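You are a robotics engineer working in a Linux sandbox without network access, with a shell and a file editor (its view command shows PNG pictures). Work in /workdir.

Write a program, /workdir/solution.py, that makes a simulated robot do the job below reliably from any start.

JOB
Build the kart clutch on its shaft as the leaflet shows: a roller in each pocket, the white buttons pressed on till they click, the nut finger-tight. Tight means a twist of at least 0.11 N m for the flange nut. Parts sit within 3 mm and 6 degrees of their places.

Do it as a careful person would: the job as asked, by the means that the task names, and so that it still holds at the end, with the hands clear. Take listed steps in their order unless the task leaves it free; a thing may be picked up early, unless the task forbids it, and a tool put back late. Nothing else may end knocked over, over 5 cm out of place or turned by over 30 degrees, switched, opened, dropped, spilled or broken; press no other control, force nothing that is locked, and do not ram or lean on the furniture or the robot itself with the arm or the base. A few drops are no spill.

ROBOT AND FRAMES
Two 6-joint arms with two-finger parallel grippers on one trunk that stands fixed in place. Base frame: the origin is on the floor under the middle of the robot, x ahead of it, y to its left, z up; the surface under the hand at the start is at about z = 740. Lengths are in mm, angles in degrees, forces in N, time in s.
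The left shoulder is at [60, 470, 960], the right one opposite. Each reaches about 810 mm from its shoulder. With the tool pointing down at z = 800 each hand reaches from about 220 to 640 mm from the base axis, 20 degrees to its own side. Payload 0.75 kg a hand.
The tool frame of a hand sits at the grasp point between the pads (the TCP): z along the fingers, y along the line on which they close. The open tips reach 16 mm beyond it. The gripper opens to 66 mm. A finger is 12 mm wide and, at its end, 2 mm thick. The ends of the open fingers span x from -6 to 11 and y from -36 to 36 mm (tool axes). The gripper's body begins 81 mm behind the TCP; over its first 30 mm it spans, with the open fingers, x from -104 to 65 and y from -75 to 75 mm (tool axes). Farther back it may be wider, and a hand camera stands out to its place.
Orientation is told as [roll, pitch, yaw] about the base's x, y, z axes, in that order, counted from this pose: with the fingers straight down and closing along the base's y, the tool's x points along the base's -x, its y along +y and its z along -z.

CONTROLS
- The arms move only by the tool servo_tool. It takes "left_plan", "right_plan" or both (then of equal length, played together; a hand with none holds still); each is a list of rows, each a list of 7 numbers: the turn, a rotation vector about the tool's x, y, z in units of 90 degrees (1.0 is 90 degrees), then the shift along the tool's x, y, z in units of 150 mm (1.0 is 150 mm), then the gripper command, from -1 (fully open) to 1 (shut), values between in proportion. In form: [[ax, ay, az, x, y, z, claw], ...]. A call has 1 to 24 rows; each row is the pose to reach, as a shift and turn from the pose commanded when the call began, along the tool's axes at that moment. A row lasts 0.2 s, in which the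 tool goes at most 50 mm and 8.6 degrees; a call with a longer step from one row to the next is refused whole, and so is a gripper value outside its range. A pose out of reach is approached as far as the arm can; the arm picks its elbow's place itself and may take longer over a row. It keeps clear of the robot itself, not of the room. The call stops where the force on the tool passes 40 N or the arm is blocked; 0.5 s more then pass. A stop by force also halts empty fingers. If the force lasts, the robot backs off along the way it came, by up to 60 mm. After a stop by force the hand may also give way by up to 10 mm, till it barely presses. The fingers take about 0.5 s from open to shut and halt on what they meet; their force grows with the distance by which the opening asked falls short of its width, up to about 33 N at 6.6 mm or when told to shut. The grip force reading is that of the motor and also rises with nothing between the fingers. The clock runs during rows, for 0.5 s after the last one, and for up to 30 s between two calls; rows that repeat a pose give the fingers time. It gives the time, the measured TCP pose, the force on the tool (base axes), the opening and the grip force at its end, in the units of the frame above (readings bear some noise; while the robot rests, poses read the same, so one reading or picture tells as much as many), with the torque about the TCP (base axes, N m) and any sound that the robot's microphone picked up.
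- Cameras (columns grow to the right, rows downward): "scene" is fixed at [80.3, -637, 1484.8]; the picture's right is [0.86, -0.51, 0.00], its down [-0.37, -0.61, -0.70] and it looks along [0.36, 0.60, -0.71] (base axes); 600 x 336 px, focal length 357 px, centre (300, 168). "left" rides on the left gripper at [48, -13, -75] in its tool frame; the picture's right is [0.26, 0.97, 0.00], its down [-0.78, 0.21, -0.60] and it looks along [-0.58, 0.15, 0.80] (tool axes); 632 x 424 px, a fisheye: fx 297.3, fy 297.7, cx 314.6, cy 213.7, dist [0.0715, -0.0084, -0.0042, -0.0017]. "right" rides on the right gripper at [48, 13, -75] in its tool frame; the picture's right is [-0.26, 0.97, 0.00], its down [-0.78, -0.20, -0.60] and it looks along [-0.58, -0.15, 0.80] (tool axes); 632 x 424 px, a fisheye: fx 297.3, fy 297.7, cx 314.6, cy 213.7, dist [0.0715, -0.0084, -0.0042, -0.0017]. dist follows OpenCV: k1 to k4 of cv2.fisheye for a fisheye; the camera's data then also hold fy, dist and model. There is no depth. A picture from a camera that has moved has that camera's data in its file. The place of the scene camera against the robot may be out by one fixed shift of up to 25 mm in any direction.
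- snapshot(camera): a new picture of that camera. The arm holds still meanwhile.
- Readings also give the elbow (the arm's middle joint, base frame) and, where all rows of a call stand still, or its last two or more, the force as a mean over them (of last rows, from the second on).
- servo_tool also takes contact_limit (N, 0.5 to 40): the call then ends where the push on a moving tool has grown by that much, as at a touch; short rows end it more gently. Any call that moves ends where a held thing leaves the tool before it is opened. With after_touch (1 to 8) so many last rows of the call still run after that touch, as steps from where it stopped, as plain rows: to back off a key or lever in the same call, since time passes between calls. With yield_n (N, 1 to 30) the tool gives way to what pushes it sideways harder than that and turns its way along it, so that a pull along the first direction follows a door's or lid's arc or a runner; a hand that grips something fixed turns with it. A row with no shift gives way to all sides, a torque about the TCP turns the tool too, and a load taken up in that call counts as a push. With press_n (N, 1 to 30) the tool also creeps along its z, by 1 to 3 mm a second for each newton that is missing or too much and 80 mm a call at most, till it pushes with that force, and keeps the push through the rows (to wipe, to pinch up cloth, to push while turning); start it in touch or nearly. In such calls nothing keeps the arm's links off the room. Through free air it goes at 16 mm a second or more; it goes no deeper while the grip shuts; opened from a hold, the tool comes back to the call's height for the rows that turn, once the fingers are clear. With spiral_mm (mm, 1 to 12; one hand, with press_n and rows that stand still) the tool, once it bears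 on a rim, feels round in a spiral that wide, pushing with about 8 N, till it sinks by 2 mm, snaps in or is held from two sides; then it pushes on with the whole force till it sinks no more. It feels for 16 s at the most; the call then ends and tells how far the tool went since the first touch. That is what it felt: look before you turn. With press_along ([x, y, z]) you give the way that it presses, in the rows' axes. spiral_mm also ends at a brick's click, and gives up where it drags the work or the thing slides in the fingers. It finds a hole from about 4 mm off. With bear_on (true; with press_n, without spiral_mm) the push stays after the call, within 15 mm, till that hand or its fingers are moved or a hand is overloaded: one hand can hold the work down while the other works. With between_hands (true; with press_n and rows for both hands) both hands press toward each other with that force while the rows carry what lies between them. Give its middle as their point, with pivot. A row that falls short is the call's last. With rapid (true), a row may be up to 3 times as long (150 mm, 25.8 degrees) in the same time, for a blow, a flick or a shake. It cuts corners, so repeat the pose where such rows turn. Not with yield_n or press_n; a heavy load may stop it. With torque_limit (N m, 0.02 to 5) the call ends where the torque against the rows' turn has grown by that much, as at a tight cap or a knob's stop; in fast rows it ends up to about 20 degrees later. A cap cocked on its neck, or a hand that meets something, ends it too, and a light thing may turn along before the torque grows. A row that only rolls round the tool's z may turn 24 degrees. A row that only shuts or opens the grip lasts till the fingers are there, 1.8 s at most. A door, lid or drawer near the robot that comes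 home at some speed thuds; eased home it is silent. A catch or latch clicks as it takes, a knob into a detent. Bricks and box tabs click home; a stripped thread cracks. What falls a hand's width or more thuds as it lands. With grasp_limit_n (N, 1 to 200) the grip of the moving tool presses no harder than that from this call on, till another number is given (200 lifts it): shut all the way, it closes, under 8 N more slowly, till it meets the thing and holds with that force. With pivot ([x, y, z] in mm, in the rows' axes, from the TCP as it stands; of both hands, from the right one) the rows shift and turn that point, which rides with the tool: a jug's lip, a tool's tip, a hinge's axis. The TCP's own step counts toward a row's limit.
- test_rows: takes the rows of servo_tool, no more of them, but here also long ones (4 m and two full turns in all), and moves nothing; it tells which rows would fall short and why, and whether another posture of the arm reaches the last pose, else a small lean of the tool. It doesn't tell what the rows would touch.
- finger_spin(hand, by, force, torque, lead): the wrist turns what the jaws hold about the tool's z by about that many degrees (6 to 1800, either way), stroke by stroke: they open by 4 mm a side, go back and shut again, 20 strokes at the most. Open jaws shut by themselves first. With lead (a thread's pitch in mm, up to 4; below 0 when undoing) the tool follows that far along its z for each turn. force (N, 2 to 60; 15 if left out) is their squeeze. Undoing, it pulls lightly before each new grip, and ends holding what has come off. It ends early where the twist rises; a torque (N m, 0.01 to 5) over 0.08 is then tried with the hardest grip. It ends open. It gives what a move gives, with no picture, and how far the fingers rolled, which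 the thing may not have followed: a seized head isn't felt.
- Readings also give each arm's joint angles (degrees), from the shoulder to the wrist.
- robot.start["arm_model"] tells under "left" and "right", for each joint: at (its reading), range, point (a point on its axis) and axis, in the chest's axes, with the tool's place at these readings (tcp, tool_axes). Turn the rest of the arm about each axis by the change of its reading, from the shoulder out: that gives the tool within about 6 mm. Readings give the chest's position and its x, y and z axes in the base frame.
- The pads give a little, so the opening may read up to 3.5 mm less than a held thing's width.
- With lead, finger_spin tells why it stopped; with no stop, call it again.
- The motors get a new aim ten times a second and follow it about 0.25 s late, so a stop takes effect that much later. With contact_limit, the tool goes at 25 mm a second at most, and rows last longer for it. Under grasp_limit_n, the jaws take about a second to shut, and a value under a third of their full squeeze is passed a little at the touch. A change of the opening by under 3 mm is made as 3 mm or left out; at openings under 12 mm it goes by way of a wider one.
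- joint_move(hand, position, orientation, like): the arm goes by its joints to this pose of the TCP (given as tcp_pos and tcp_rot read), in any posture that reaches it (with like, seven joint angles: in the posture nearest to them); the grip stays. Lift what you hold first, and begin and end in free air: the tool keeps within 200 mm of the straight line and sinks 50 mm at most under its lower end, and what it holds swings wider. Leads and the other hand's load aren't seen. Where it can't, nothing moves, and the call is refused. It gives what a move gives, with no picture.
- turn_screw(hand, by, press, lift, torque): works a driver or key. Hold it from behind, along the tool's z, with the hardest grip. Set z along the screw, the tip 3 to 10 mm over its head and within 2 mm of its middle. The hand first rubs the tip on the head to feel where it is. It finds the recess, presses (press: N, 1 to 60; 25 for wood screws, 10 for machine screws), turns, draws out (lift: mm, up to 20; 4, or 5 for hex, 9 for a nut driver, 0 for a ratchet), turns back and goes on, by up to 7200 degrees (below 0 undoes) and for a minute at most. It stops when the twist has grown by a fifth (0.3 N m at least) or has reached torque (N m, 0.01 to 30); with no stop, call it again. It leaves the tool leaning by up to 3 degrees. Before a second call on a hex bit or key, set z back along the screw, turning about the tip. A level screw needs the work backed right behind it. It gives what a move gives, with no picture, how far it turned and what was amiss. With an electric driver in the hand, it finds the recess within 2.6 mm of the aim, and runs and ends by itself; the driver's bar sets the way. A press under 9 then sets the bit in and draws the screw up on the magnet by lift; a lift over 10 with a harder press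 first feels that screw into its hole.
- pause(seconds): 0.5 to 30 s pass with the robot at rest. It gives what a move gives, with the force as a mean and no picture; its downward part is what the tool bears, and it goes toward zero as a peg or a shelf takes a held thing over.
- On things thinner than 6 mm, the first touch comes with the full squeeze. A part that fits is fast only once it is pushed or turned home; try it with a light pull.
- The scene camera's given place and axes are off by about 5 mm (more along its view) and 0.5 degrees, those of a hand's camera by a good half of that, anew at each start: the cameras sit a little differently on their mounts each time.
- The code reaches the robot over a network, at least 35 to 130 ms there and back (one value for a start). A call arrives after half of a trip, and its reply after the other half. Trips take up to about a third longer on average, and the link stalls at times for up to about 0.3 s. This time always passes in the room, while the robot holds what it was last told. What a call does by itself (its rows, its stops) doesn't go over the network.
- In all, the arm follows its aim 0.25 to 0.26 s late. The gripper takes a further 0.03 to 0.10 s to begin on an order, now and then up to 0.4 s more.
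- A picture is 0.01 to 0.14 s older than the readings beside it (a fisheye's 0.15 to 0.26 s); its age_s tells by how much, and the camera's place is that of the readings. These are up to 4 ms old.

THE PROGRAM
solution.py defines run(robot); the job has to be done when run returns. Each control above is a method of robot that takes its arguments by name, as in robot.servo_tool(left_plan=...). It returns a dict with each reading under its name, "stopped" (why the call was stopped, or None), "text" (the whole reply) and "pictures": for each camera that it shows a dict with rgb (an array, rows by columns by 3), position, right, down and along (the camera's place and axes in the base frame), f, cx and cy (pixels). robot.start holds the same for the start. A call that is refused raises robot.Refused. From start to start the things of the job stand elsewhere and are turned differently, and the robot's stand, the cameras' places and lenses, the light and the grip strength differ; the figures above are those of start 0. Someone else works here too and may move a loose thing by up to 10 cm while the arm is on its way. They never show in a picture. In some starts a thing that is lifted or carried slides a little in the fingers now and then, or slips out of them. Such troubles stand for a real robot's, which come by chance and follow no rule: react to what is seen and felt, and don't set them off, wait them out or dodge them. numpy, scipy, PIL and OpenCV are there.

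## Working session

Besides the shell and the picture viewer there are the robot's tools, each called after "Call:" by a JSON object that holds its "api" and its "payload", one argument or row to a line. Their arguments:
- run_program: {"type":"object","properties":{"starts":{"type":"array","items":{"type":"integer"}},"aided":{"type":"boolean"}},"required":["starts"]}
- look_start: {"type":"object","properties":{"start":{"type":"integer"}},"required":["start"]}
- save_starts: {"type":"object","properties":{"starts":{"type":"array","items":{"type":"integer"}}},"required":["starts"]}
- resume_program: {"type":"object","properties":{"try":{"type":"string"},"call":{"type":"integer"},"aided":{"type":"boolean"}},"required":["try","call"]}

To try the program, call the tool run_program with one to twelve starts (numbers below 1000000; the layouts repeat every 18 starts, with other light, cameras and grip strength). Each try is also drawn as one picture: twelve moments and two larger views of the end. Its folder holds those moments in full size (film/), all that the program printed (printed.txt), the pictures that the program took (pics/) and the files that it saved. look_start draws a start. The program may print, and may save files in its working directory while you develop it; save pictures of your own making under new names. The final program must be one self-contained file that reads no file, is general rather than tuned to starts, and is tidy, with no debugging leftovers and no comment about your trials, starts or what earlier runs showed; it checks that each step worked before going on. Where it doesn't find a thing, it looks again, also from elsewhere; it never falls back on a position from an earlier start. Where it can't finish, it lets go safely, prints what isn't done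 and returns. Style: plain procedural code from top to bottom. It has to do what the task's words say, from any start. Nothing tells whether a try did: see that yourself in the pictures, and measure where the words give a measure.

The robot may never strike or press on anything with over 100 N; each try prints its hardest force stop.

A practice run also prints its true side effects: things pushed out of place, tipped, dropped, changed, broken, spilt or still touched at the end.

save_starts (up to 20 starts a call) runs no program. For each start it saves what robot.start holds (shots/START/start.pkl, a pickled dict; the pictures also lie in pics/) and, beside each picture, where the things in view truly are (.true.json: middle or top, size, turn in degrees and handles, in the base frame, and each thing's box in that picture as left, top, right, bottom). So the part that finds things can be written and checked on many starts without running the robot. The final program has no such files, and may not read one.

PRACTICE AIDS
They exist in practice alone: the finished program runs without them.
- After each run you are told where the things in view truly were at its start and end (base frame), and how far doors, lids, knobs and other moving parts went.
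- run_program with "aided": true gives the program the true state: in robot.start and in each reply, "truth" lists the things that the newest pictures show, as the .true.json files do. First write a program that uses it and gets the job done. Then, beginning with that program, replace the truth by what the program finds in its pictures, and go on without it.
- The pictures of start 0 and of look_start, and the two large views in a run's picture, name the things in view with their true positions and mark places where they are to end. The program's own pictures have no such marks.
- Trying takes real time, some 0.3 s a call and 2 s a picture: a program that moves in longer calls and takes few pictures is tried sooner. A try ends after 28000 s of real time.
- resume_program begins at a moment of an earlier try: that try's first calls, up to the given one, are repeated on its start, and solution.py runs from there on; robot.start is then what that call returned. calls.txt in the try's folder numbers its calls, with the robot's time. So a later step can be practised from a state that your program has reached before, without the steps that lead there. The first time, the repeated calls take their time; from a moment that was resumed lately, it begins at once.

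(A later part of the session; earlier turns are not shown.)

View /workdir/runs/042_start226/film.png

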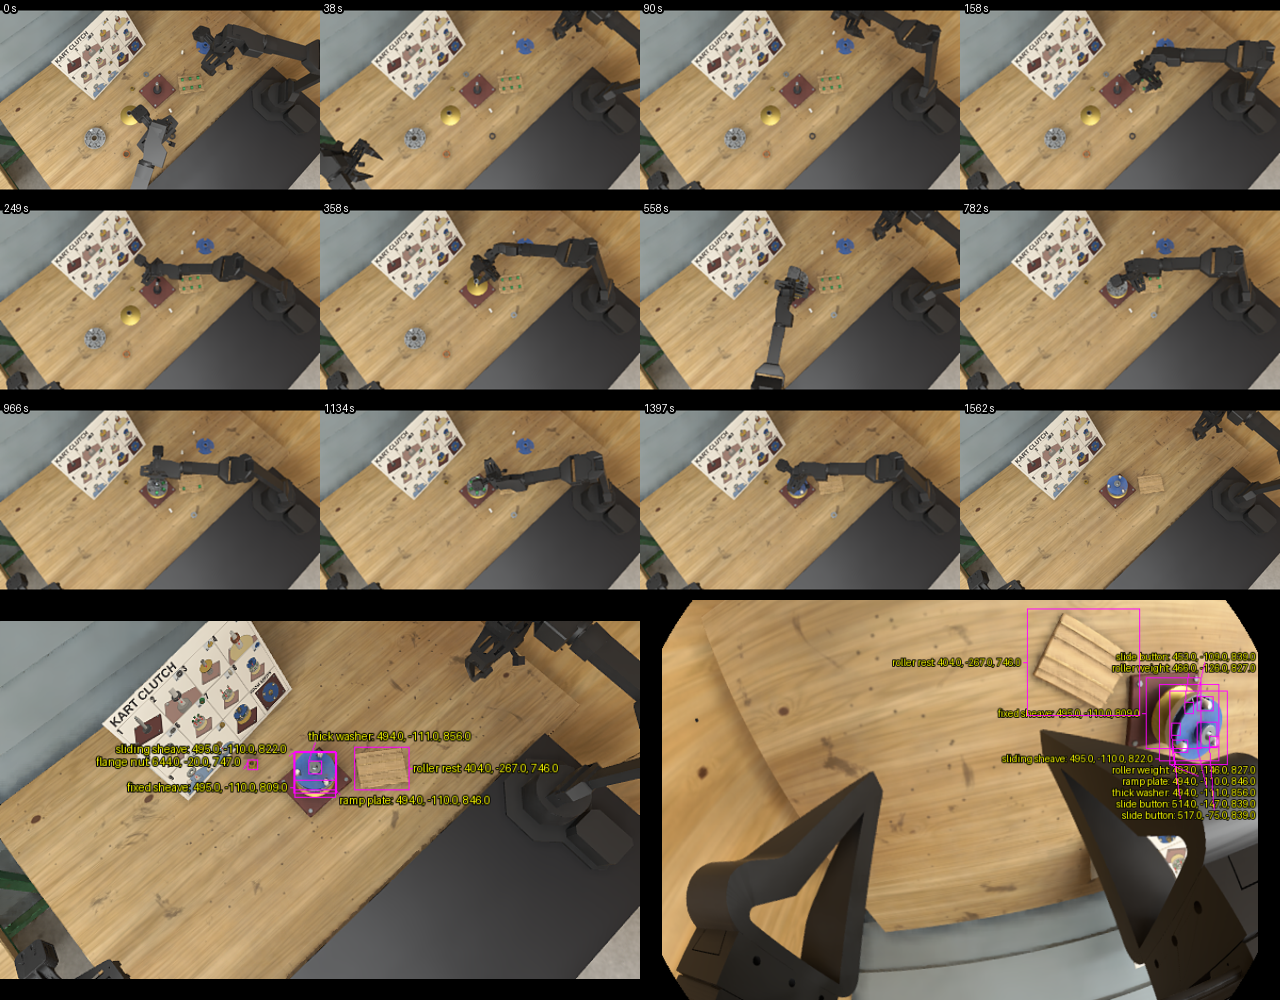

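```bash
cd /workdir; cat src/65_plan.py; sed -n 2005,2135p solution.py
```

```text
# ---------------------------------------------------------------- room for the hand

# The large parts as stacks of discs: (radius, top).
DISCS = {'fixed sheave': [(52, 6), (30, 12), (12, 58)], 'sliding sheave': [(52, 20), (16.5, 32)],
         'ramp plate': [(50, 4), (15, 16)]}
SHAFT_TOP = 126.0


def raise_disc(heights, centre, radius, top):
    mask = np.zeros(heights.shape, np.uint8)
    cell = (np.asarray(centre[:2]) - BENCH_LOW) / MAP_STEP * 8
    cv2.circle(mask, (int(cell[1]), int(cell[0])), int(radius / MAP_STEP * 8), 1, -1, shift=3)
    np.maximum(heights, np.float32(top) * mask, out=heights)


def map_ground():
    """Heights of what stays put: bench, robot, leaflet, jig and shaft."""
    grid = level_grid(BENCH_LOW, BENCH_HIGH, TABLE, MAP_STEP)
    depth = cv2.distanceTransform(WORK['leaflet'], cv2.DIST_L2, 3) * MAP_STEP
    heights = np.minimum(TABLE + (10 + 2 * depth) * (depth > 0), TABLE + 270).astype(np.float32)
    heights[(np.abs(grid - WORK['axis'])[..., :2] <= JIG_SIZE / 2).all(2)] = TABLE + JIG_HEIGHT
    for bolt in lattice((-BOLT[0], BOLT[0]), (-BOLT[1], BOLT[1]), (0,)):
        raise_disc(heights, WORK['axis'] + bolt, 8, TABLE + 22)
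    heights[grid[..., 0] < ROBOT_FRONT] = TABLE + 95
    sides = grid[WORK['free'], 1]
    heights[(grid[..., 1] < sides.min() - 50) | (grid[..., 1] > sides.max() + 50)] = TABLE + 200
    raise_disc(heights, WORK['axis'], 22, TABLE + 30)
    raise_disc(heights, WORK['axis'], 8.5, TABLE + SHAFT_TOP)
    WORK['ground'] = heights


def on_shaft(thing):
    return thing['kind'] in STAGES and gap(thing['position'], WORK['axis']) < 20


def post_places(sheave, z):
    return [sheave['position'] + sheave['turn'] @ (POST_RADIUS * heading(angle) + z * UP) for angle in POSTS]


def height_maps(without=None, built=False):
    """How high things stand over the bench: closely for the fingers, widely for the rest of the hand."""
    heights = WORK['ground'].copy()
    if built:
        raise_disc(heights, WORK['axis'], 56, TABLE + 118)
    for place in [(a + b) / 2 for a in WORK['rests'] for b in WORK['rests'] if gap(a, b) < 110]:
        raise_disc(heights, place, 26, TABLE + 12)
    for thing in THINGS:
        kind, position = thing['kind'], thing['position']
        if kind == 'sliding sheave' and all(thing is not held for held in HELD.values()):
            for post in post_places(thing, 33.5):
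                raise_disc(heights, post, 2.5, post[2])
        if thing is without or thing['lost']:
            continue
        for radius, top in DISCS.get(kind, []):
            raise_disc(heights, position, radius, position[2] + top)
        if kind not in DISCS:
            long = kind == 'button' and is_lying(thing['turn'])
            raise_disc(heights, middle_of(thing), KINDS[kind][1] + 4 * long, top_of(thing) + 4 * long)
    return heights, cv2.dilate(heights, disc(5))


def room_under(heights, points):
    """The least height of each set of points over a height map."""
    cells = np.clip(((points[..., :2] - BENCH_LOW) / MAP_STEP + 0.5).astype(int), 0, np.array(heights.shape) - 1)
    return (points[..., 2] - heights[cells[..., 0], cells[..., 1]]).min(-1)


def both_fingers(width):
    return np.vstack([finger_points(width, side) for side in (-1, 1)])


def pose_costs(hand, positions, turns, widths, rise, maps):
    """How awkward tool poses are, entered from `rise` above; infinite where they can't be taken."""
    costs = 2 * (1 + turns[:, 2, 2] + sum(strain(rough_joints(hand, positions + h * UP, turns)) for h in (0, rise)))
    able = np.isfinite(costs)
    room = room_under(maps[1], positions[able, None] + HAND_BODY @ turns[able].transpose(0, 2, 1))
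    costs[able] += np.where(room > 5, np.maximum((22 - room) / 17, 0) ** 2, np.inf)
    able = np.isfinite(costs)
    fingers = both_fingers(0) + widths[able, None, None] * (both_fingers(1) - both_fingers(0))
    points = positions[able, None] + fingers @ turns[able].transpose(0, 2, 1)
    costs[able] += np.where(room_under(maps[0], points) > -1.5, 0, np.inf) + 0.4 * (room_under(maps[1], points) < -1.5)
    costs[able] += 2 * ((points[..., 0] < ROBOT_FRONT + 14) & (points[..., 2] > TABLE + 38)).any(1)
    sight_line = np.linspace(FINGER_TIP, mount(hand)[0], 9)[2:6] @ turns[able].transpose(0, 2, 1)
    costs[able] += 1.5 * (room_under(maps[1], positions[able, None] + sight_line) < 13 - rise)
    for tried_hand, position, turn in WORK['failed']:
        alike = (np.linalg.norm(positions - position, axis=1) < 20) & ((turns * turn).sum((1, 2)) > 2.9)
        costs += 1.5 * alike * (tried_hand == hand)
    return costs


# ---------------------------------------------------------------- choosing grips
# A grip is the tool's place and axes in the part's own axes, the width between the pads, and a risk.

# width between the pads, and how high over the part's foot the finger tips end
UPRIGHT_GRIP = {'spacer': (32, 2), 'fixed sheave': (24, 34), 'idler': (34, 3), 'sliding sheave': (33, 23.5),
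                'ramp plate': (29.5, 4.5), 'washer': (32, 0), 'nut': (18, 6)}
LEANS = (-35, -25, -10, 0, 10, 20, 28, 35, 40, 45, 50)
SLACK = 7.0
HUB_GAP = 5.5  # how much deeper the nearly shut fingers get between the sliding sheave's hub and its pockets


def grip_at(thing, point, facing, lean, width, risk=0.0, tilt=0.0):
    """The grip whose fingers' lowest corner is level with a point and whose pads close over it."""
    turn = rot(tilt * heading(facing)) @ tool_turn(facing, lean)
    aside = 5 * np.clip(lean / 55, -1, 1)
    lift = (5 - abs(aside)) * abs(np.sin(np.radians(lean))) + (width + SLACK) / 2 * abs(np.sin(np.radians(tilt)))
    aside -= FINGER_TIP[0] * (thing['kind'] == 'nut')
    position = point + lift * UP - turn @ (FINGER_TIP + [aside, 0, 0])
    return {'place': (position - thing['position']) @ thing['turn'], 'turn': thing['turn'].T @ turn,
            'width': width, 'risk': risk}


def final_grips(thing):
    """The grips on a part, as it lies, that serve to fit it."""
    kind, middle, axis = thing['kind'], thing['position'], thing['turn'][:, 2]
    if kind == 'roller':
        return [grip_at(thing, middle - 1.5 * UP, azimuth(axis) + turn, lean, 13)
                for turn in (90, 270) for lean in LEANS]
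    if kind == 'button':
        return [grip_at(thing, middle + 3 * axis - 5 * UP, azimuth(-axis), lean, 13) for lean in LEANS if lean > 30]
    (width, height), yaw = UPRIGHT_GRIP[kind], azimuth(thing['turn'][:, 0])
    turns, most = (range(30, 360, 60), 20) if kind == 'nut' else (range(0, 360, 15), 90)
    return [grip_at(thing, middle + height * UP, yaw + turn, lean, width)
            for turn in turns for lean in LEANS if abs(lean) <= most]


def other_grips(thing):
    """Further grips, good enough to carry a part to a better place."""
    kind, middle, axis = thing['kind'], thing['position'], thing['turn'][:, 2]
    if kind == 'nut':
        return [grip_at(thing, middle + 5 * UP, azimuth(thing['turn'][:, 0]) + turn, lean,
                        *((18, 0.7) if turn % 60 == 30 else (21, 1.5))) for turn in range(0, 360, 10) for lean in LEANS]
    if kind == 'button':
        return [grip_at(thing, middle + shift * axis - 5 * UP, azimuth(axis) + turn, lean,
                        round(np.abs(heading(turn)) @ [13, 21, 0]),
                        0.7 + abs(heading(2 * turn)[1]) + abs(shift) / 6 + abs(tilt) / 12, tilt)
                for turn in range(0, 360, 10) for lean in LEANS for tilt in (-12, 0, 12)
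                for shift in ((-5, 0, 5) if abs(wrap(turn, 180)) <= 30 else (0,))]
    return []


def tool_for(grip, position, turn):
    """The tool's pose when a part in this grip has that pose."""
    return position + turn @ grip['place'], turn @ grip['turn']


def grip_costs(grips, poses, rise, maps):
    """Costs by hand, pose of the part and grip."""
    positions, turns = (np.array(values) for values in zip(*poses))
    places = positions[:, None] + np.array([grip['place'] for grip in grips]) @ turns.transpose(0, 2, 1)
    tools = turns[:, None] @ np.array([grip['turn'] for grip in grips])
    widths = np.tile([grip['width'] + SLACK for grip in grips], len(poses))
    batches = np.array_split(np.arange(len(widths)), 1 + len(widths) // 1500)
    costs = [pose_costs(hand, places.reshape(-1, 3)[batch], tools.reshape(-1, 3, 3)[batch], widths[batch], rise, maps)
             for hand in HANDS for batch in batches]
    return np.hstack(costs).reshape(2, len(poses), len(grips))


def twist_costs(grips, poses, angle, maps):
    """Costs by hand, pose and grip of turning a part by an angle about the vertical."""
    return np.max([grip_costs(grips, [(position, rot_z(part) @ turn) for position, turn in poses], 0, maps)
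                   for part in np.linspace(0, angle, int(np.ceil(abs(angle) / 15)) + 1)], axis=0)


def seat_costs(thing, grips, seats, maps):
    """Costs by hand, seat and grip of fitting a part."""
    if thing['kind'] in ROLLING:
        heights = maps[0].copy()
        raise_disc(heights, WORK['axis'], 14, TABLE + SHAFT_TOP + 3)
        return grip_costs(grips, seats, 25, (heights, maps[1]))
    costs = grip_costs(grips, seats, TABLE + SHAFT_TOP + 12 - seats[0][0][2], maps)
    if thing['kind'] == 'nut':
        costs += twist_costs(grips, seats, -60, maps) + [25 * (1 + grip['turn'][2, 2]) for grip in grips]
    return costs


def resting(thing, place=(0, 0), yaw=0):
    """The part as it would rest on the bench at a place, in the usual way."""
    turn = rot_z(yaw) @ rot_y(TILTS.get(thing['kind'], [0])[0])
    return dict(thing, position=rest_pose(thing['kind'], at_height(place, TABLE), turn)[0], turn=turn)


def free_places(thing, maps):
    """Places of the bench with room to put a part down and take it again."""
    bare = (maps[0] <= TABLE) & WORK['free']
    room = cv2.distanceTransform(bare.astype(np.uint8), cv2.DIST_L2, 3) * MAP_STEP
    places = level_grid(BENCH_LOW, BENCH_HIGH, TABLE, MAP_STEP)[::20, ::20]
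    wanted = max(KINDS[thing['kind']][1] + 18, 42)
    return places[(room[::20, ::20] > wanted) & (places[..., 0] > 250) & (places[..., 0] < 560)
                  & (np.abs(places[..., 1]) < 380)]


def taking_costs(thing, grips, maps):
    return grip_costs(grips, [(thing['position'], thing['turn'])], 25, maps) + [grip['risk'] for grip in grips]


def snug_grip(hand, button, facing, tilts, heights):
    """The slanted grip on a lying button that keeps farthest from the joints' ends, the jig and the ground."""
    middle, axis = button['position'], button['turn'][:, 2]
    rail = lattice(np.linspace(-22, 22, 7), np.linspace(-75, 75, 21), np.linspace(-102, -76, 4))
    shell = np.vstack([both_fingers(19), HAND_BODY, rail])
    margins = np.where(np.arange(len(shell)) < len(both_fingers(19)), -1, 2)
    ground = np.where(heights == TABLE + JIG_HEIGHT, TABLE, heights)

    def grip_for(shift, askew, lean, tilt):
        point = middle + shift * axis - (13 + SLACK) / 2 * abs(np.sin(np.radians(tilt))) * UP
        return dict(grip_at(button, point, facing + askew, lean, 13, 2.0, tilt), width=11, snug=True)

    def leeway(values):
        position, turn = tool_for(grip_for(*values), middle, button['turn'])
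        q, points = joints_for(hand, position, turn), position + shell @ turn.T
        offsets = np.abs(points - WORK['axis'])
        from_shaft = np.maximum(np.linalg.norm(offsets[:, :2], axis=1) - 8.5, offsets[:, 2] - SHAFT_TOP).min()
        from_jig = ((offsets - [*JIG_SIZE / 2, JIG_HEIGHT]).max(1) - margins).min()
        spare = 1 + np.minimum(q - JOINT_LOW, JOINT_HIGH - q).min()
        return min(3 * spare, 15 * spare + 10, from_shaft - 1, from_jig, room_under(ground, points) + 1)

    best = differential_evolution(lambda values: -leeway(values), [(-6, 6), (-22, 22), (-35, 55), tilts],
                                  seed=0, maxiter=60, popsize=15, polish=False)
    dbg('snug', hand, best.x, -best.fun)
    return grip_for(*best.x), -best.fun


def snug_grips(button, maps):
    """Grips and their costs for a button that lies where no ordinary grip has room."""
    hand, facing = nearer_hand(button['position']), azimuth(button['turn'][:, 2])
    grips, leeways = zip(*(snug_grip(hand, button, facing + side, tilts, maps[0])
                           for side in (0, 180) for tilts in ((-34, -20), (-20, 20), (20, 34))))
    costs = np.full((2, 1, len(grips)), np.inf)
    costs[HANDS.index(hand), 0] = [8 - leeway if leeway > -5 else np.inf for leeway in leeways]
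    return grips, costs


def best_plan(costs, grips, goals, move):
    hand, goal, grip = np.unravel_index(costs.argmin(), costs.shape)
    return {'cost': costs.min(), 'hand': HANDS[hand], 'grip': grips[grip], 'goal': goals[goal], 'move': move}


def plan_direct(thing, seats):
    """The cheapest way to bring a part straight to one of its seats."""
    maps, grips = height_maps(thing), final_grips(thing)
    return best_plan(taking_costs(thing, grips, maps) + seat_costs(thing, grips, seats, maps), grips, seats, 'fit')


def bench_stops(thing, turn, maps):
    """Poses in which a part could be put down on the bench, tilted as in this turn."""
    poses = [rest_pose(thing['kind'], np.zeros(3), rot_z(yaw) @ turn) for yaw in range(0, 360, 30)]
    places = list(free_places(thing, maps)) or [at_height(thing['position'], TABLE)]
    return [(place + position, stop_turn) for place in places for position, stop_turn in poses]


def plan_detour(thing, seats):
    """The cheapest way to bring a part to a place on the bench from which it can go to a seat."""
    maps, later, grips = height_maps(thing), height_maps(thing, built=True), final_grips(thing) + other_grips(thing)
    take = taking_costs(thing, grips, maps)
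    if thing['kind'] == 'button' and np.isinf(take.min()):
        grips, take = snug_grips(thing, maps)
    best = np.argsort(take.min((0, 1)))[:40]
    grips, take = [grips[k] for k in best], take[..., best]
    stops = bench_stops(thing, resting(thing)['turn'], maps)
    again = final_grips(resting(thing))
    again = again[::1 if len(again) < 50 else 5]
    onward = grip_costs(again, stops, 25, later) + seat_costs(thing, again, seats, maps).min(1, keepdims=True)
    leave = grip_costs(grips, [(place + 8 * UP * ('snug' in grips[0]), turn) for place, turn in stops], 25, maps)
    costs = 0.6 * (take + leave) + onward.min((0, 2))[:, None] + 1.5
    return best_plan(costs, grips, stops, 'shift')


def plan_tipping(thing, wanted):
    """The cheapest way to tip a part toward a wanted tilt and put it down again."""
    kind, turn, maps = thing['kind'], thing['turn'], height_maps(thing)
    facings = azimuth(turn[:, 2]) + np.array([0, 180]) if is_lying(turn) else range(0, 360, 30)
    grips = [grip_at(thing, middle_of(thing) - 3 * UP, facing, lean, 2 * KINDS[kind][1], 0.5)
             for facing in facings for lean in range(-45, 56, 10)]
    take, plans = taking_costs(thing, grips, maps), []
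    for k in np.argsort(take.min((0, 1)))[:80]:
        for angle in (-90, -70, -56, 56, 70, 90):
            tipped = turn @ rot(angle * grips[k]['turn'][:, 1])
            if abs(tilt_of(tipped) - wanted) < abs(tilt_of(turn) - wanted) - 45:
                stops = bench_stops(thing, tipped, maps)
                costs = take[..., k, None] + grip_costs(grips[k:k + 1], stops, 25, maps) + (90 - abs(angle)) / 25
                plans.append(best_plan(costs, grips[k:k + 1], stops, 'shift'))
    return min(plans, key=lambda plan: plan['cost'])


def plan_twist(thing, angle):
    """The cheapest way to turn a fitted part about the shaft by an angle."""
    maps, grips, poses = height_maps(thing), final_grips(thing), [(thing['position'], thing['turn'])]
    costs = taking_costs(thing, grips, maps) + twist_costs(grips, poses, angle, maps)
    return best_plan(costs, grips, [(thing['position'], rot_z(angle) @ thing['turn'])], 'twist')


def plan_move(thing, seats, detour=False):
    """The next move for a part: straight to a seat, to a better place, or back onto its usual side."""
    if tumbled(thing):
        return plan_tipping(thing, TILTS[thing['kind']][0])
    plans = [] if detour else [plan_direct(thing, seats)]
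    if detour or plans[0]['cost'] >= 3:
        plans.append(plan_detour(thing, seats))
    return min(plans, key=lambda plan: plan['cost'])


def in_shadow(thing):
    """Whether the finished clutch would make a part much harder to take."""
    grips = final_grips(thing) + other_grips(thing)
    now, later = (taking_costs(thing, grips, height_maps(thing, built)).min() for built in (False, True))
    return later > now + 1 or np.isinf(later)


FITTERS = {'roller': lay_roller, 'button': seat_button, 'nut': screw_on}


def get_bearings(robot):
    """Calibrate the arms and map the bench; tells whether that worked."""
    views = []
    for swing in (0, 7, -6):
        views += survey(robot, swing)
        if calibrate(views) and find_bench(views):
            map_ground()
            find_parts(views)
            return True
    return False


def carry_out(robot, thing, plan):
    """Take a part and bring it to its goal; a tool pose at which that goes wrong is shunned from then on."""
    hand, grip = plan['hand'], plan['grip']
    if not np.isfinite(plan['cost']):
        thing['lost'] = True
        WORK['beyond reach'] += 1
        raise (LookupError if WORK['beyond reach'] > 2 else RuntimeError)('the %s is beyond reach' % thing['kind'])
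    WORK['failed'].append((hand, *tool_for(grip, thing['position'], thing['turn'])))
    if reach(robot, hand, thing, grip):
        take(robot, hand, thing, grip)
        WORK['failed'][-1] = (hand, *tool_for(grip, *plan['goal']))
        if plan['move'] == 'fit':
            FITTERS.get(thing['kind'], thread_on)(robot, hand, plan['goal'])
        else:
            put_down(robot, hand, *plan['goal'])
    WORK['failed'].pop()


def lift_out(robot, roller):
    """Take a leaning roller by its round side and lay it on the bench, to be fitted anew."""
    place, flat = pocket_pose(roller['angle'])
    view = look_at(robot, nearer_hand(place), place, 170, 8)
    position, turn, _ = max((fit_pose([view], 'roller', place + UP, flat @ rot_y(tilt), 4 * LEVEL, [15 * UP], 0.04)
                             for tilt in (-43, 43)), key=lambda fit: fit[2])
    roller.update(position=position, turn=turn, fitted=False, measured=True)
    grips = [grip_at(roller, position - 2.5 * UP, azimuth(turn[:, 2]) + side, lean, 17.6, tilt=tilt)
             for side in (0, 180) for lean in LEANS for tilt in (-18, -12, -6, 6, 12, 18)]
    maps = height_maps(roller)
    stops = bench_stops(roller, resting(roller)['turn'], maps) + bench_stops(roller, turn, maps)
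    leave = grip_costs(grips, stops, 25, maps) + [[4 * abs(stop_turn[2, 2])] for _, stop_turn in stops]
    carry_out(robot, roller, best_plan(taking_costs(roller, grips, maps) + leave, grips, stops, 'shift'))
    roller['stray'] = True
    inspect_sheave(robot)


def advance(robot, kind):
    """Make one move toward fitting the next part of a kind."""
    if not loose(kind) or any(thing['lost'] for thing in THINGS):
        seek(robot, kind)
    if kind in ('fixed sheave', 'sliding sheave'):
        for thing in THINGS:
            if thing['kind'] != kind and not thing['fitted'] and thing.get('shifts', 0) < 10 and in_shadow(thing):
                thing['shifts'] = thing.get('shifts', 0) + 1
                plan = plan_move(thing, seats_for(thing['kind']), detour=True)
                if np.isfinite(plan['cost']):
                    return carry_out(robot, thing, plan)
    if kind == 'washer' and abs(skew()) > 2.5 and WORK['squarings'] < 4:
        WORK['squarings'] += 1
        return square_up(robot)
    if leaning() or kind in SHEAVE_PLACES:
        turn_sheave(robot, 'roller' if leaning() else kind)
    if leaning():
        return lift_out(robot, leaning()[0])
    seats = seats_for(kind)
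    thing = min(loose(kind), key=lambda thing: (not tumbled(thing), plan_direct(thing, seats)['cost']))
    carry_out(robot, thing, plan_move(thing, seats))


def still_to_fit():
    return [kind for kind in ORDER for _ in range(KINDS[kind][0] - len(fitted(kind)))]


def recover(robot):
    """After a setback: get the hands clear, and see how the open clutch stands."""
    free_hands(robot)
    shafted = [thing for thing in THINGS if on_shaft(thing) and not thing['fitted']]
    for thing in shafted:
        check_on_shaft(robot, nearer_hand(WORK['axis']), thing)
    if fitted('sliding sheave') and not fitted('ramp plate') and not shafted:
        inspect_sheave(robot)


def build(robot):
    """Fit the parts in their order, trying again after setbacks."""
    fewest, setbacks, moves, upset = len(still_to_fit()), 0, 0, False
    while setbacks < 9 and moves < 30:
        try:
            if upset:
                recover(robot)
            upset = False
            if not still_to_fit() or setbacks > 6:
                break
            advance(robot, still_to_fit()[0])
        except (RuntimeError, ValueError, cv2.error, robot.Refused) as setback:
            print('setback:', setback)
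            setbacks, upset = setbacks + 1, True
        except LookupError as loss:
            print(loss)
            break
        moves += 1
        if len(still_to_fit()) < fewest:
            fewest, setbacks, moves = len(still_to_fit()), 0, 0


def stand_down(robot):
    """Set down whatever a hand still holds, and park both arms."""
    for hand in HANDS:
        if HELD[hand]:
            work_down(robot, hand, in_tool(hand), at_height(held_pose(hand)[0], TABLE), [], np.inf)
            let_go(robot, hand)
        withdraw(robot, hand)
    for hand in HANDS:
        travel(robot, hand, PARK[hand])


def run(robot):
    """Do the job, and print how far it got."""
    wake_arms(robot)
    try:
        if get_bearings(robot):
            build(robot)
            stand_down(robot)
    except (RuntimeError, ValueError, LookupError, cv2.error, robot.Refused) as setback:
        print('setback:', setback)
    undone = still_to_fit() or (['turning the clutch as the leaflet shows'] if abs(skew()) > 6 else [])
    print('not done: ' + ', '.join(undone) if undone else 'the clutch is built')
```

```bash
cd /workdir; cat src/00_head.py; cat src/70_handling.py; ls dev
```

```text
"""Builds the kart clutch on its shaft as the leaflet shows.

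The hand cameras first survey the bench: its wood grain calibrates the arms, and the parts are
found by their colours and outlines. Then, in the leaflet's order, each part is measured from
close by, taken, fitted and checked. After a setback the hands are cleared, what went missing is
looked for, and the step is tried again. Lengths are in mm, angles in degrees, forces in N.
"""
# ---------------------------------------------------------------- getting about

MASS = {'spacer': 0.04, 'fixed sheave': 0.35, 'idler': 0.04, 'sliding sheave': 0.3, 'ramp plate': 0.2}


def held_pose(hand):
    """Position and axes of the part in a hand."""
    (tip, tool), grip = pose(hand), HELD[hand]['grip']
    turn = tool @ grip['turn'].T
    return tip - turn @ grip['place'], turn


def in_tool(hand, points=np.zeros(3)):
    """Points of the held part in the tool frame."""
    grip = HELD[hand]['grip']
    return (points - grip['place']) @ grip['turn']


def room_at(hand, q, heights):
    """How high the hand and what it holds are over a height map."""
    points = [HAND_BODY, both_fingers(ARM[hand]['width'])]
    points += [in_tool(hand, hull_of(HELD[hand]['kind']))] if HELD[hand] else []
    tip, tool = true_tool(hand, q)
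    return room_under(heights, tip + np.vstack(points) @ tool.T)


def raised(hand, q, by):
    """Joint readings with the finger tips straight higher; the tool tilts where the arm is too short."""
    tip, tool = true_tool(hand, q)
    upper = joints_for(hand, tip + by * UP, tool)
    if not strain(upper) < strain(q) + 0.15 or not np.isfinite(strain(upper)):
        upper = nudged(hand, q, FINGER_TIP, by * UP, joints=(0, 1, 2))
    return np.clip(upper, JOINT_LOW, JOINT_HIGH)


def withdraw(robot, hand):
    """Go straight up until the hand and what it holds are over everything near."""
    heights, path = cv2.dilate(height_maps(HELD[hand])[1], disc(8)), [ARM[hand]['q']]
    while room_at(hand, path[-1], heights) < 8 and len(path) < 16:
        path.append(raised(hand, path[-1], 8))
    follow(robot, hand, path[1:], 0.25, False)


def travel(robot, hand, goal):
    """Go to these joint readings over whatever stands between, and over loose parts wherever they may be."""
    if np.abs(ARM[OTHER[hand]]['q'] - PARK[OTHER[hand]]).max() > 8 and goal is not PARK[hand]:
        travel(robot, OTHER[hand], PARK[OTHER[hand]])
    if ARM[hand]['astray']:
        reset_aim(robot, hand)
    tallest = max([KINDS[kind][2] for kind in KINDS if not fitted(kind)], default=0)
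    heights = np.maximum(height_maps(HELD[hand])[1], TABLE + tallest - 6)
    out, back = [ARM[hand]['q']], [goal]
    for _ in range(30):
        rooms = [room_at(hand, q, heights) for q in np.linspace(out[-1], back[-1], 24)]
        if min(rooms) > 14:
            break
        lower = min(out, back, key=lambda path: true_tool(hand, path[-1])[0][2])
        lower = out if rooms[0] <= 14 else back if rooms[-1] <= 14 else lower
        lower.append(raised(hand, lower[-1], 16))
    follow(robot, hand, out[1:] + back[::-1])


def look_at(robot, hand, target, distance, slant):
    """A picture of a point from this far, about `slant` degrees off the vertical."""
    turns = np.array([tool_turn(facing, lean) for facing in range(0, 360, 15) for lean in range(-20, 55, 10)])
    place = mount(hand)[0]
    ray = unit(FINGER_TIP + [14, 0, 0] - place)
    positions = target - turns @ (place + distance * ray)
    costs = pose_costs(hand, positions, turns, np.full(len(turns), 66), 0, height_maps())
    costs += ((np.degrees(np.arccos(-turns[:, 2] @ ray)) - slant) / 12) ** 2
    costs += np.abs(rough_joints(hand, positions, turns) - ARM[hand]['q']).max(1) / 150
    if not np.isfinite(costs.min()):
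        raise RuntimeError('the %s hand has no place to look from' % hand)
    ARM[hand]['claw'] = -1.0
    travel(robot, hand, joints_for(hand, positions[costs.argmin()], turns[costs.argmin()]))
    return look(robot, hand)


def nearer_hand(point):
    return min(HANDS, key=lambda hand: gap(point, SHOULDER[hand]))


def off_by(hand, point, goal):
    tip, tool = pose(hand)
    return goal - tip - tool @ point


def bring(robot, hand, point, goal, level, upright=1.5):
    """Nudge a point of the tool through free air until it is within these distances of a goal."""
    for k in range(7):
        error = off_by(hand, point, goal)
        if np.hypot(error[0], error[1]) < level + 0.1 * k and abs(error[2]) < upright:
            break
        if k and bearing(hand) > 10:
            raise RuntimeError('the %s hand bears on something' % hand)
        tip, tool = pose(hand)
        if np.linalg.norm(error) > 4:
            q = joints_for(hand, tip + error, tool)
        else:
            q = nudged(hand, ARM[hand]['q'], point, error, joints=(3, 4, 5))
            if abs(true_tool(hand, q)[0][2] - tip[2] - error[2]) > 0.7 * upright:
                q = nudged(hand, ARM[hand]['q'], point, error)
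        follow(robot, hand, [q])
    dbg('bring', k, off_by(hand, point, goal))
    if gap(off_by(hand, point, goal), (0, 0)) > 3.5:
        raise RuntimeError('the %s hand is held off its place' % hand)


def slide(robot, hand, point, goal, turn=None):
    """Move a point of the tool slowly along a straight line, the tool keeping near a turn."""
    tool, error = pose(hand)[1], off_by(hand, point, goal)
    turn = tool if turn is None else turn
    if np.linalg.norm(error) < 14 and np.linalg.norm(rotvec(turn @ tool.T)) < 2:
        path = [nudged(hand, ARM[hand]['q'], point, error)]
    else:
        path = [joints_for(hand, goal - share * error - turn @ point, turn) for share in (0.75, 0.5, 0.25, 0)]
    return follow(robot, hand, path, 0.1, False)


def arc(hand, point, centre, turn, angle):
    """Joint readings that turn the tool about the vertical from a turn on, a point of it staying at a centre."""
    turns = [rot_z(part) @ turn for part in np.linspace(0, angle, int(abs(angle) / 10) + 2)[1:]]
    return np.array([joints_for(hand, centre - turn @ point, turn) for turn in turns])


# ---------------------------------------------------------------- taking and leaving parts

def viewpoint(hand, position, turn, maps):
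    """Joint readings a little back from a tool pose, and an opening, with which the camera sees what it would grip."""
    places = np.array([position - back * turn[:, 2] + up * UP for back, up in ((32, 14), (20, 24), (0, 32), (0, 25))])
    for width in (50, 30):
        costs = pose_costs(hand, places, np.array([turn] * 4), np.full(4, width + 6), 0, maps) + [0, 0.5, 1, 3]
        if np.isfinite(costs.min()):
            return joints_for(hand, places[costs.argmin()], turn), width
    return joints_for(hand, places[-1], turn), 30


def tell_ends(view, button, position, turn):
    """Fit a lying button both ways round, and tell its open end from its cap."""
    ends = sorted([turn, turn @ rot_x(180)], key=lambda turn: (view['eye'] - position) @ turn[:, 2])
    fits = [fit_pose([view], 'button', position, turn, 3 * LEVEL, [15 * UP], tinted=True) for turn in ends]
    fits = [fit_pose([view], 'button', position, turn, 0.6 * LEVEL) for position, turn, _ in fits]
    depth = hole_depth(view, *fits[0][:2])
    dbg('  hole', depth, fits[0][2], fits[1][2])
    trust, button['trust'] = button.get('trust', 0.01), 0.04
    if depth is None or 0.1 < depth < 0.5:
        return max(fits, key=lambda fit: fit[2] + trust * fit[1][:, 2] @ button['turn'][:, 2])
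    return fits[int(depth < 0.3)]


def sight(view, thing, leeway):
    """Measure a part in a close picture; tells whether it lies within some mm of where it was thought to."""
    kind, place, stray = thing['kind'], thing['position'], thing.pop('stray', False) or tumbled(thing)
    yaws = {'button': (0, 90, 180, 270), 'roller': (0, 90), 'sliding sheave': (0, 60), 'ramp plate': (0, 60)}
    poses = [(place, rot_z(yaw) @ thing['turn']) for yaw in ([0] if tumbled(thing) else yaws.get(kind, [0]))]
    others = [(position, turn) for position, turn in postures(kind, middle_of(thing), True)
              if stray and (abs(tilt_of(turn) - tilt_of(thing['turn'])) > 45 or abs(position[2] - place[2]) > 4)]
    fits = [fit_pose([view], kind, position, turn, (16 if stray or is_lying(turn) else 8) * LEVEL,
                     twists_for(kind, turn, 48 if is_lying(turn) else 32), tinted=kind in ROLLING)
            for position, turn in poses + others]
    position, turn, support = fits[np.argmax([fit[2] * (1.1 if k < len(poses) else 1) for k, fit in enumerate(fits)])]
    if support < 0.35 and gap(place, WORK['axis']) < 6:
        position, _, support = fit_pose([view], kind, place, turn, [*4 * LEVEL, 3 * UP], 22 * LEVEL, 0.02)
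    dbg('  fits', np.round([100 * fit[2] for fit in fits]))
    if support < (0.15 if kind in ROLLING else 0.3) or likeness(view, kind, position, turn) < 0.05:
        dbg('sight failed', kind, position - place, support, likeness(view, kind, position, turn))
        thing.update(lost=not thing['fitted'])
        WORK['mistaken'] += [] if 'grip' in thing else [place]
        raise RuntimeError('the %s is not where it was' % kind)
    if kind == 'button' and is_lying(turn):
        position, turn, support = tell_ends(view, thing, position, turn)
    shifted, turned = np.linalg.norm(position - place), np.linalg.norm(rotvec(turn @ thing['turn'].T))
    dbg('sight', kind, position - place, turned, tilt_of(turn), support, likeness(view, kind, position, turn))
    leeway += min(thing.get('unsteady', 0) ** 2 / 4, 12)
    steady = shifted < leeway and turned < 6 + leeway
    thing.update(position=position, turn=turn, unsteady=0 if steady else thing.get('unsteady', 0) + 1)
    return steady


def note_grip(view, position, turn):
    """Keep how the part lies in the hand that took this picture."""
    thing = HELD[view['hand']]
    thing['grip'] = dict(thing['grip'], place=(view['tip'] - position) @ turn, turn=turn.T @ view['tool'])


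def descend(robot, hand, thing, grip):
    """Bring the open fingers down round a part from close above it."""
    position, turn = tool_for(grip, thing['position'], thing['turn'])
    tips = position + turn @ FINGER_TIP
    above = max(top_of(thing) + 6 - tips[2], 10) * UP
    ARM[hand]['claw'] = 1 - (grip['width'] + SLACK + 1) / 33
    follow(robot, hand, [joints_for(hand, position + above, turn)], 0.3)
    bring(robot, hand, FINGER_TIP, tips + above, 1.2, 4)
    for _ in range(3):
        if abs(off_by(hand, FINGER_TIP, tips)[2]) > 0.9:
            slide(robot, hand, FINGER_TIP, tips)
    dbg('down', off_by(hand, FINGER_TIP, tips), ARM[hand]['force'], ARM[hand]['q'])
    if off_by(hand, FINGER_TIP, tips)[2] < -4.5:
        raise RuntimeError('the fingers met something over the %s' % thing['kind'])


def reach(robot, hand, thing, grip):
    """Measure a part and bring the open fingers down on it; tells whether it lay so that this grip could be taken."""
    q, width = viewpoint(hand, *tool_for(grip, thing['position'], thing['turn']), height_maps(thing))
    ARM[hand]['claw'] = 1 - width / 33
    travel(robot, hand, q)
    steady = thing.pop('measured', False) or sight(look(robot, hand), thing, 1.3 if 'snug' in grip else 6)
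    if steady:
        descend(robot, hand, thing, grip)
    return steady


def shut_bearing_down(robot, hand):
    """Shut the fingers while they press lightly down, so that they get as deep as they can and don't ride up."""
    q = ARM[hand]['q']
    for width in (15.5, 0):
        ARM[hand]['claw'] = 1 - width / 33
        bear_down(robot, hand, FINGER_TIP, q, 4)
        dbg('borne', ARM[hand]['width'], pose(hand)[0] - true_tool(hand, q)[0], ARM[hand]['force'], ARM[hand]['q'])


def shift_fingers(robot, hand, width, rise):
    """Move the fingers up or down along a part of this width, barely open."""
    set_grip(robot, hand, width + 3.5)
    slide(robot, hand, FINGER_TIP, rise * UP - off_by(hand, FINGER_TIP, np.zeros(3)))


def take(robot, hand, thing, grip):
    """Shut the fingers on a part, and measure how it lies in them."""
    if thing['kind'] == 'sliding sheave' and not thing['fitted']:
        shift_fingers(robot, hand, grip['width'], -HUB_GAP)
        dbg('deeper', -off_by(hand, FINGER_TIP, thing['position']), ARM[hand]['force'], ARM[hand]['width'])
    if 'snug' in grip:
        shut_bearing_down(robot, hand)
    width = set_grip(robot, hand, 0)
    dbg('gripped', width)
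    if not -5 < width - grip['width'] < 2.5 and (not grip['risk'] or width < 8):
        set_grip(robot, hand, max(width, grip['width']) + SLACK)
        thing['stray'] = gap(thing['position'], WORK['axis']) > 25
        raise RuntimeError('the grip on the %s missed' % thing['kind'])
    view = look(robot, hand)
    across = unit(at_height(view['tool'][:, 1], 0))
    middle = thing['position'] + across * ((view['tip'] + view['tool'] @ FINGER_TIP - thing['position']) @ across)
    position, turn, _ = fit_pose([view], thing['kind'], middle, thing['turn'], [0.7 * across, 4 * np.cross(UP, across)],
                                 twists_for(thing['kind'], thing['turn'], 10), 0.04, thing['kind'] in ROLLING)
    dbg('in hand', (position - middle) @ np.array([np.cross(across, UP), across, UP]).T, _)
    HELD[hand], LOAD[hand], thing['grip'] = thing, MASS.get(thing['kind'], 0.0), grip
    note_grip(view, position, turn)


def check_grip(view):
    """Measure again how the part lies in the hand; tells whether it has stayed as it was."""
    hand = view['hand']
    (position, turn), (x, y, z), kind = held_pose(hand), view['tool'].T, HELD[hand]['kind']
    doubt = [2 * x, y, 3.5 * z] if kind in ROLLING else [0.7 * x, 0.7 * y]
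    fits = [fit_pose([view], kind, position, turn, shifts, twists, 0.03, kind == 'roller')
            for shifts, twists in ((doubt, []), ([7 * x, y, 7 * z], []), ([7 * x, y, 7 * z], [16 * y]))]
    best = np.argmax([fit[2] for fit in fits] / np.array([1, 1.25, 1.6 if kind in ROLLING else 1.35]))
    dbg('regrip', best, (fits[0][0] - position) @ view['tool'], (fits[best][0] - position) @ view['tool'], rotvec(fits[2][1] @ turn.T) @ y, np.round([100 * fit[2] for fit in fits]))
    found = fits[best][2] > (0.15 if kind == 'roller' else 0.3)
    if found:
        note_grip(view, *fits[best][:2])
    if not found or best and kind in ('nut', 'button'):
        raise RuntimeError('the %s has shifted too far in the fingers' % kind)
    return best == 0


def without_held(view):
    position, turn = held_pose(view['hand'])
    return masked(view, position + hull_of(HELD[view['hand']]['kind']) @ turn.T)


def hover(robot, hand, position, turn):
    """Carry the held part to a pose in the air; gives a picture in which its place in the hand is known."""
    travel(robot, hand, joints_for(hand, *tool_for(HELD[hand]['grip'], position, turn)))
    for _ in range(3):
        view = look(robot, hand)
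        if check_grip(view):
            break
        q = joints_for(hand, *tool_for(HELD[hand]['grip'], position, turn))
        if not np.isfinite(strain(q)):
            raise RuntimeError('the %s has turned too far in the fingers' % HELD[hand]['kind'])
        follow(robot, hand, [q], 0.2)
    return view


def feel_round(robot, hand, point, radius):
    """Circle with a light push, so that a part finds its way past the edge it rests on."""
    q = ARM[hand]['q']
    path = [nudged(hand, q, point, radius * heading(angle) - 3 * UP, radius * heading(2 * angle)[1])
            for angle in range(0, 450, 45)]
    follow(robot, hand, path + [nudged(hand, q, point, -3 * UP)], 0.08, False)


def work_down(robot, hand, point, goal, edges, leeway):
    """Lower a point of the held part past edges at these heights over a goal; gives the height that is left."""
    turn, radii, stalls, lifts = pose(hand)[1], [3, 4, 5, 6], 0, 0
    for _ in range(60):
        left = -off_by(hand, point, goal)[2]
        if left < 1:
            break
        step = np.clip(min([left - edge for edge in edges if edge < left + 3] + [left]) + 2, 5.5, 13)
        slide(robot, hand, point, goal + max(left - step, -2) * UP, turn)
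        error = off_by(hand, point, goal)
        dbg('sink', left, step, error, ARM[hand]['force'])
        stalls = stalls + 1 if left + error[2] < 1.5 else 0
        if stalls <= (0 if bearing(hand) > 3.5 else 2) and bearing(hand) < 14:
            continue
        if -error[2] < leeway or not radii:
            break
        stalls = 0
        if lifts < 3 and gap(error, (0, 0)) > 1.6 and any(abs(error[2] + edge) < 2.5 for edge in edges):
            lifts += 1
            slide(robot, hand, point, goal + (6 - error[2]) * UP, turn)
            bring(robot, hand, point, goal + (4 - error[2]) * UP, 0.8, 2)
            continue
        feel_round(robot, hand, point, radii.pop(0))
        dbg('felt', off_by(hand, point, goal), ARM[hand]['force'])
        if off_by(hand, point, goal)[2] - error[2] > 1.8:
            goal = goal - 0.7 * at_height(off_by(hand, point, goal), 0)
    return -off_by(hand, point, goal)[2]


def let_go(robot, hand):
    """Open the fingers round the held part and lift them clear."""
    thing = HELD[hand]
    rest(robot, hand)
    thing['position'], thing['turn'] = held_pose(hand)
    LOAD[hand], HELD[hand], width = 0.0, None, ARM[hand]['width']
    if thing['kind'] == 'sliding sheave' and not thing['fitted']:
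        shift_fingers(robot, hand, width, HUB_GAP + 1)
        dbg('shallower', -off_by(hand, FINGER_TIP, thing['position']), ARM[hand]['force'], ARM[hand]['width'])
    set_grip(robot, hand, width + SLACK + 2)
    withdraw(robot, hand)


def put_down(robot, hand, position, turn):
    """Set the held part on the bench."""
    thing = HELD[hand]
    kind, stray = thing['kind'], tumbled(thing)
    travel(robot, hand, joints_for(hand, *tool_for(thing['grip'], position + 18 * UP, turn)))
    work_down(robot, hand, in_tool(hand), position - 0.5 * UP, [], 25)
    dbg('put down', off_by(hand, in_tool(hand), position))
    let_go(robot, hand)
    tilt = min(TILTS.get(kind, [0]), key=lambda tilt: abs(tilt - tilt_of(thing['turn'])))
    yaw = azimuth(thing['turn'][:, 2] if tilt % 180 else thing['turn'][:, 0])
    position, turn = rest_pose(kind, at_height(middle_of(thing), TABLE), rot_z(yaw) @ rot_y(tilt))
    thing.update(position=position, turn=turn, stray=stray)


def free_hands(robot):
    """After a setback: lift both hands clear, and put down what they hold."""
    for hand in HANDS:
        rest(robot, hand)
        if HELD[hand] and (HELD[hand]['fitted'] or HELD[hand].get('started')):
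            let_go(robot, hand)
        withdraw(robot, hand)
        if HELD[hand]:
            thing, maps = HELD[hand], height_maps(HELD[hand])
            stops = bench_stops(thing, (thing if tumbled(thing) else resting(thing))['turn'], maps)
            costs = grip_costs([thing['grip']], stops, 25, maps)[HANDS.index(hand), :, 0]
            put_down(robot, hand, *stops[costs.argmin()])


def without_clutch(views):
    built = WORK['axis'] + np.vstack([circle(52, z)[:, 0] for z in (40, 110)])
    return [masked(view, built) for view in views] if fitted('fixed sheave') else views


def seek(robot, kind):
    """Look for parts that went missing: round where they were, then over the whole bench."""
    places = [thing['position'] for thing in THINGS if thing['lost']]
    THINGS[:] = [thing for thing in THINGS if not thing['lost']]
    for place in places:
        targets = [at_height(place, TABLE) + 50 * heading(angle) for angle in (0, 120, 240)]
        views = [look_at(robot, nearer_hand(place), target, 300, 15) for target in targets]
        find_parts(without_clutch(views), place, stray=True)
    for swing in (7, -6, 0):
        if loose(kind):
            break
        for hand in HANDS:
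            travel(robot, hand, PARK[hand])
        views = without_clutch(survey(robot, swing))
        WORK['mistaken'] = WORK['mistaken'] if swing else []
        THINGS[:] = [thing for thing in THINGS if thing['fitted']]
        find_parts(views, stray=True)
    if not loose(kind):
        raise LookupError('no %s is to be seen' % kind)


base.py
bz.py
cal0.pkl
crop.py
e1.py
e2.py
e3.py
e4.py
e5.py
e6.py
e7.py
ed.py
fitk.py
full.py
hid.py
jl.py
kin.py
lagfit.py
lg.sh
lib.py
lint.py
mont.py
mot.py
poses_009_start0.pkl
poses_009_start22.pkl
press.py
pv.py
rstat.py
rz.py
sfm.py
sh.py
show.py
spy.py
survopt.py
t11.py
t11b.py
t11c.py
t11d.py
t11e.py
t11f.py
t11g.py
t11m.py
t11p.py
t11q.py
t_rr.py
t_rr2.py
t_rr3.py
t_rr4.py
t_tip.py
t_tip2.py
tbut.py
tcal.py
tfind.py
tgrip.py
thand.py
thand2.py
tinhand.py
tmem.py
top.py
tplan.py
tplan2.py
tr.py
tsight.py
tstray.py
x1.py
x10.py
x11.py
x12.py
x13.py
x14.py
x15.py
x16.py
x17.py
x18.py
x2.py
x3.py
x4.py
x5.py
x6.py
x7.py
x8.py
x9.py
```

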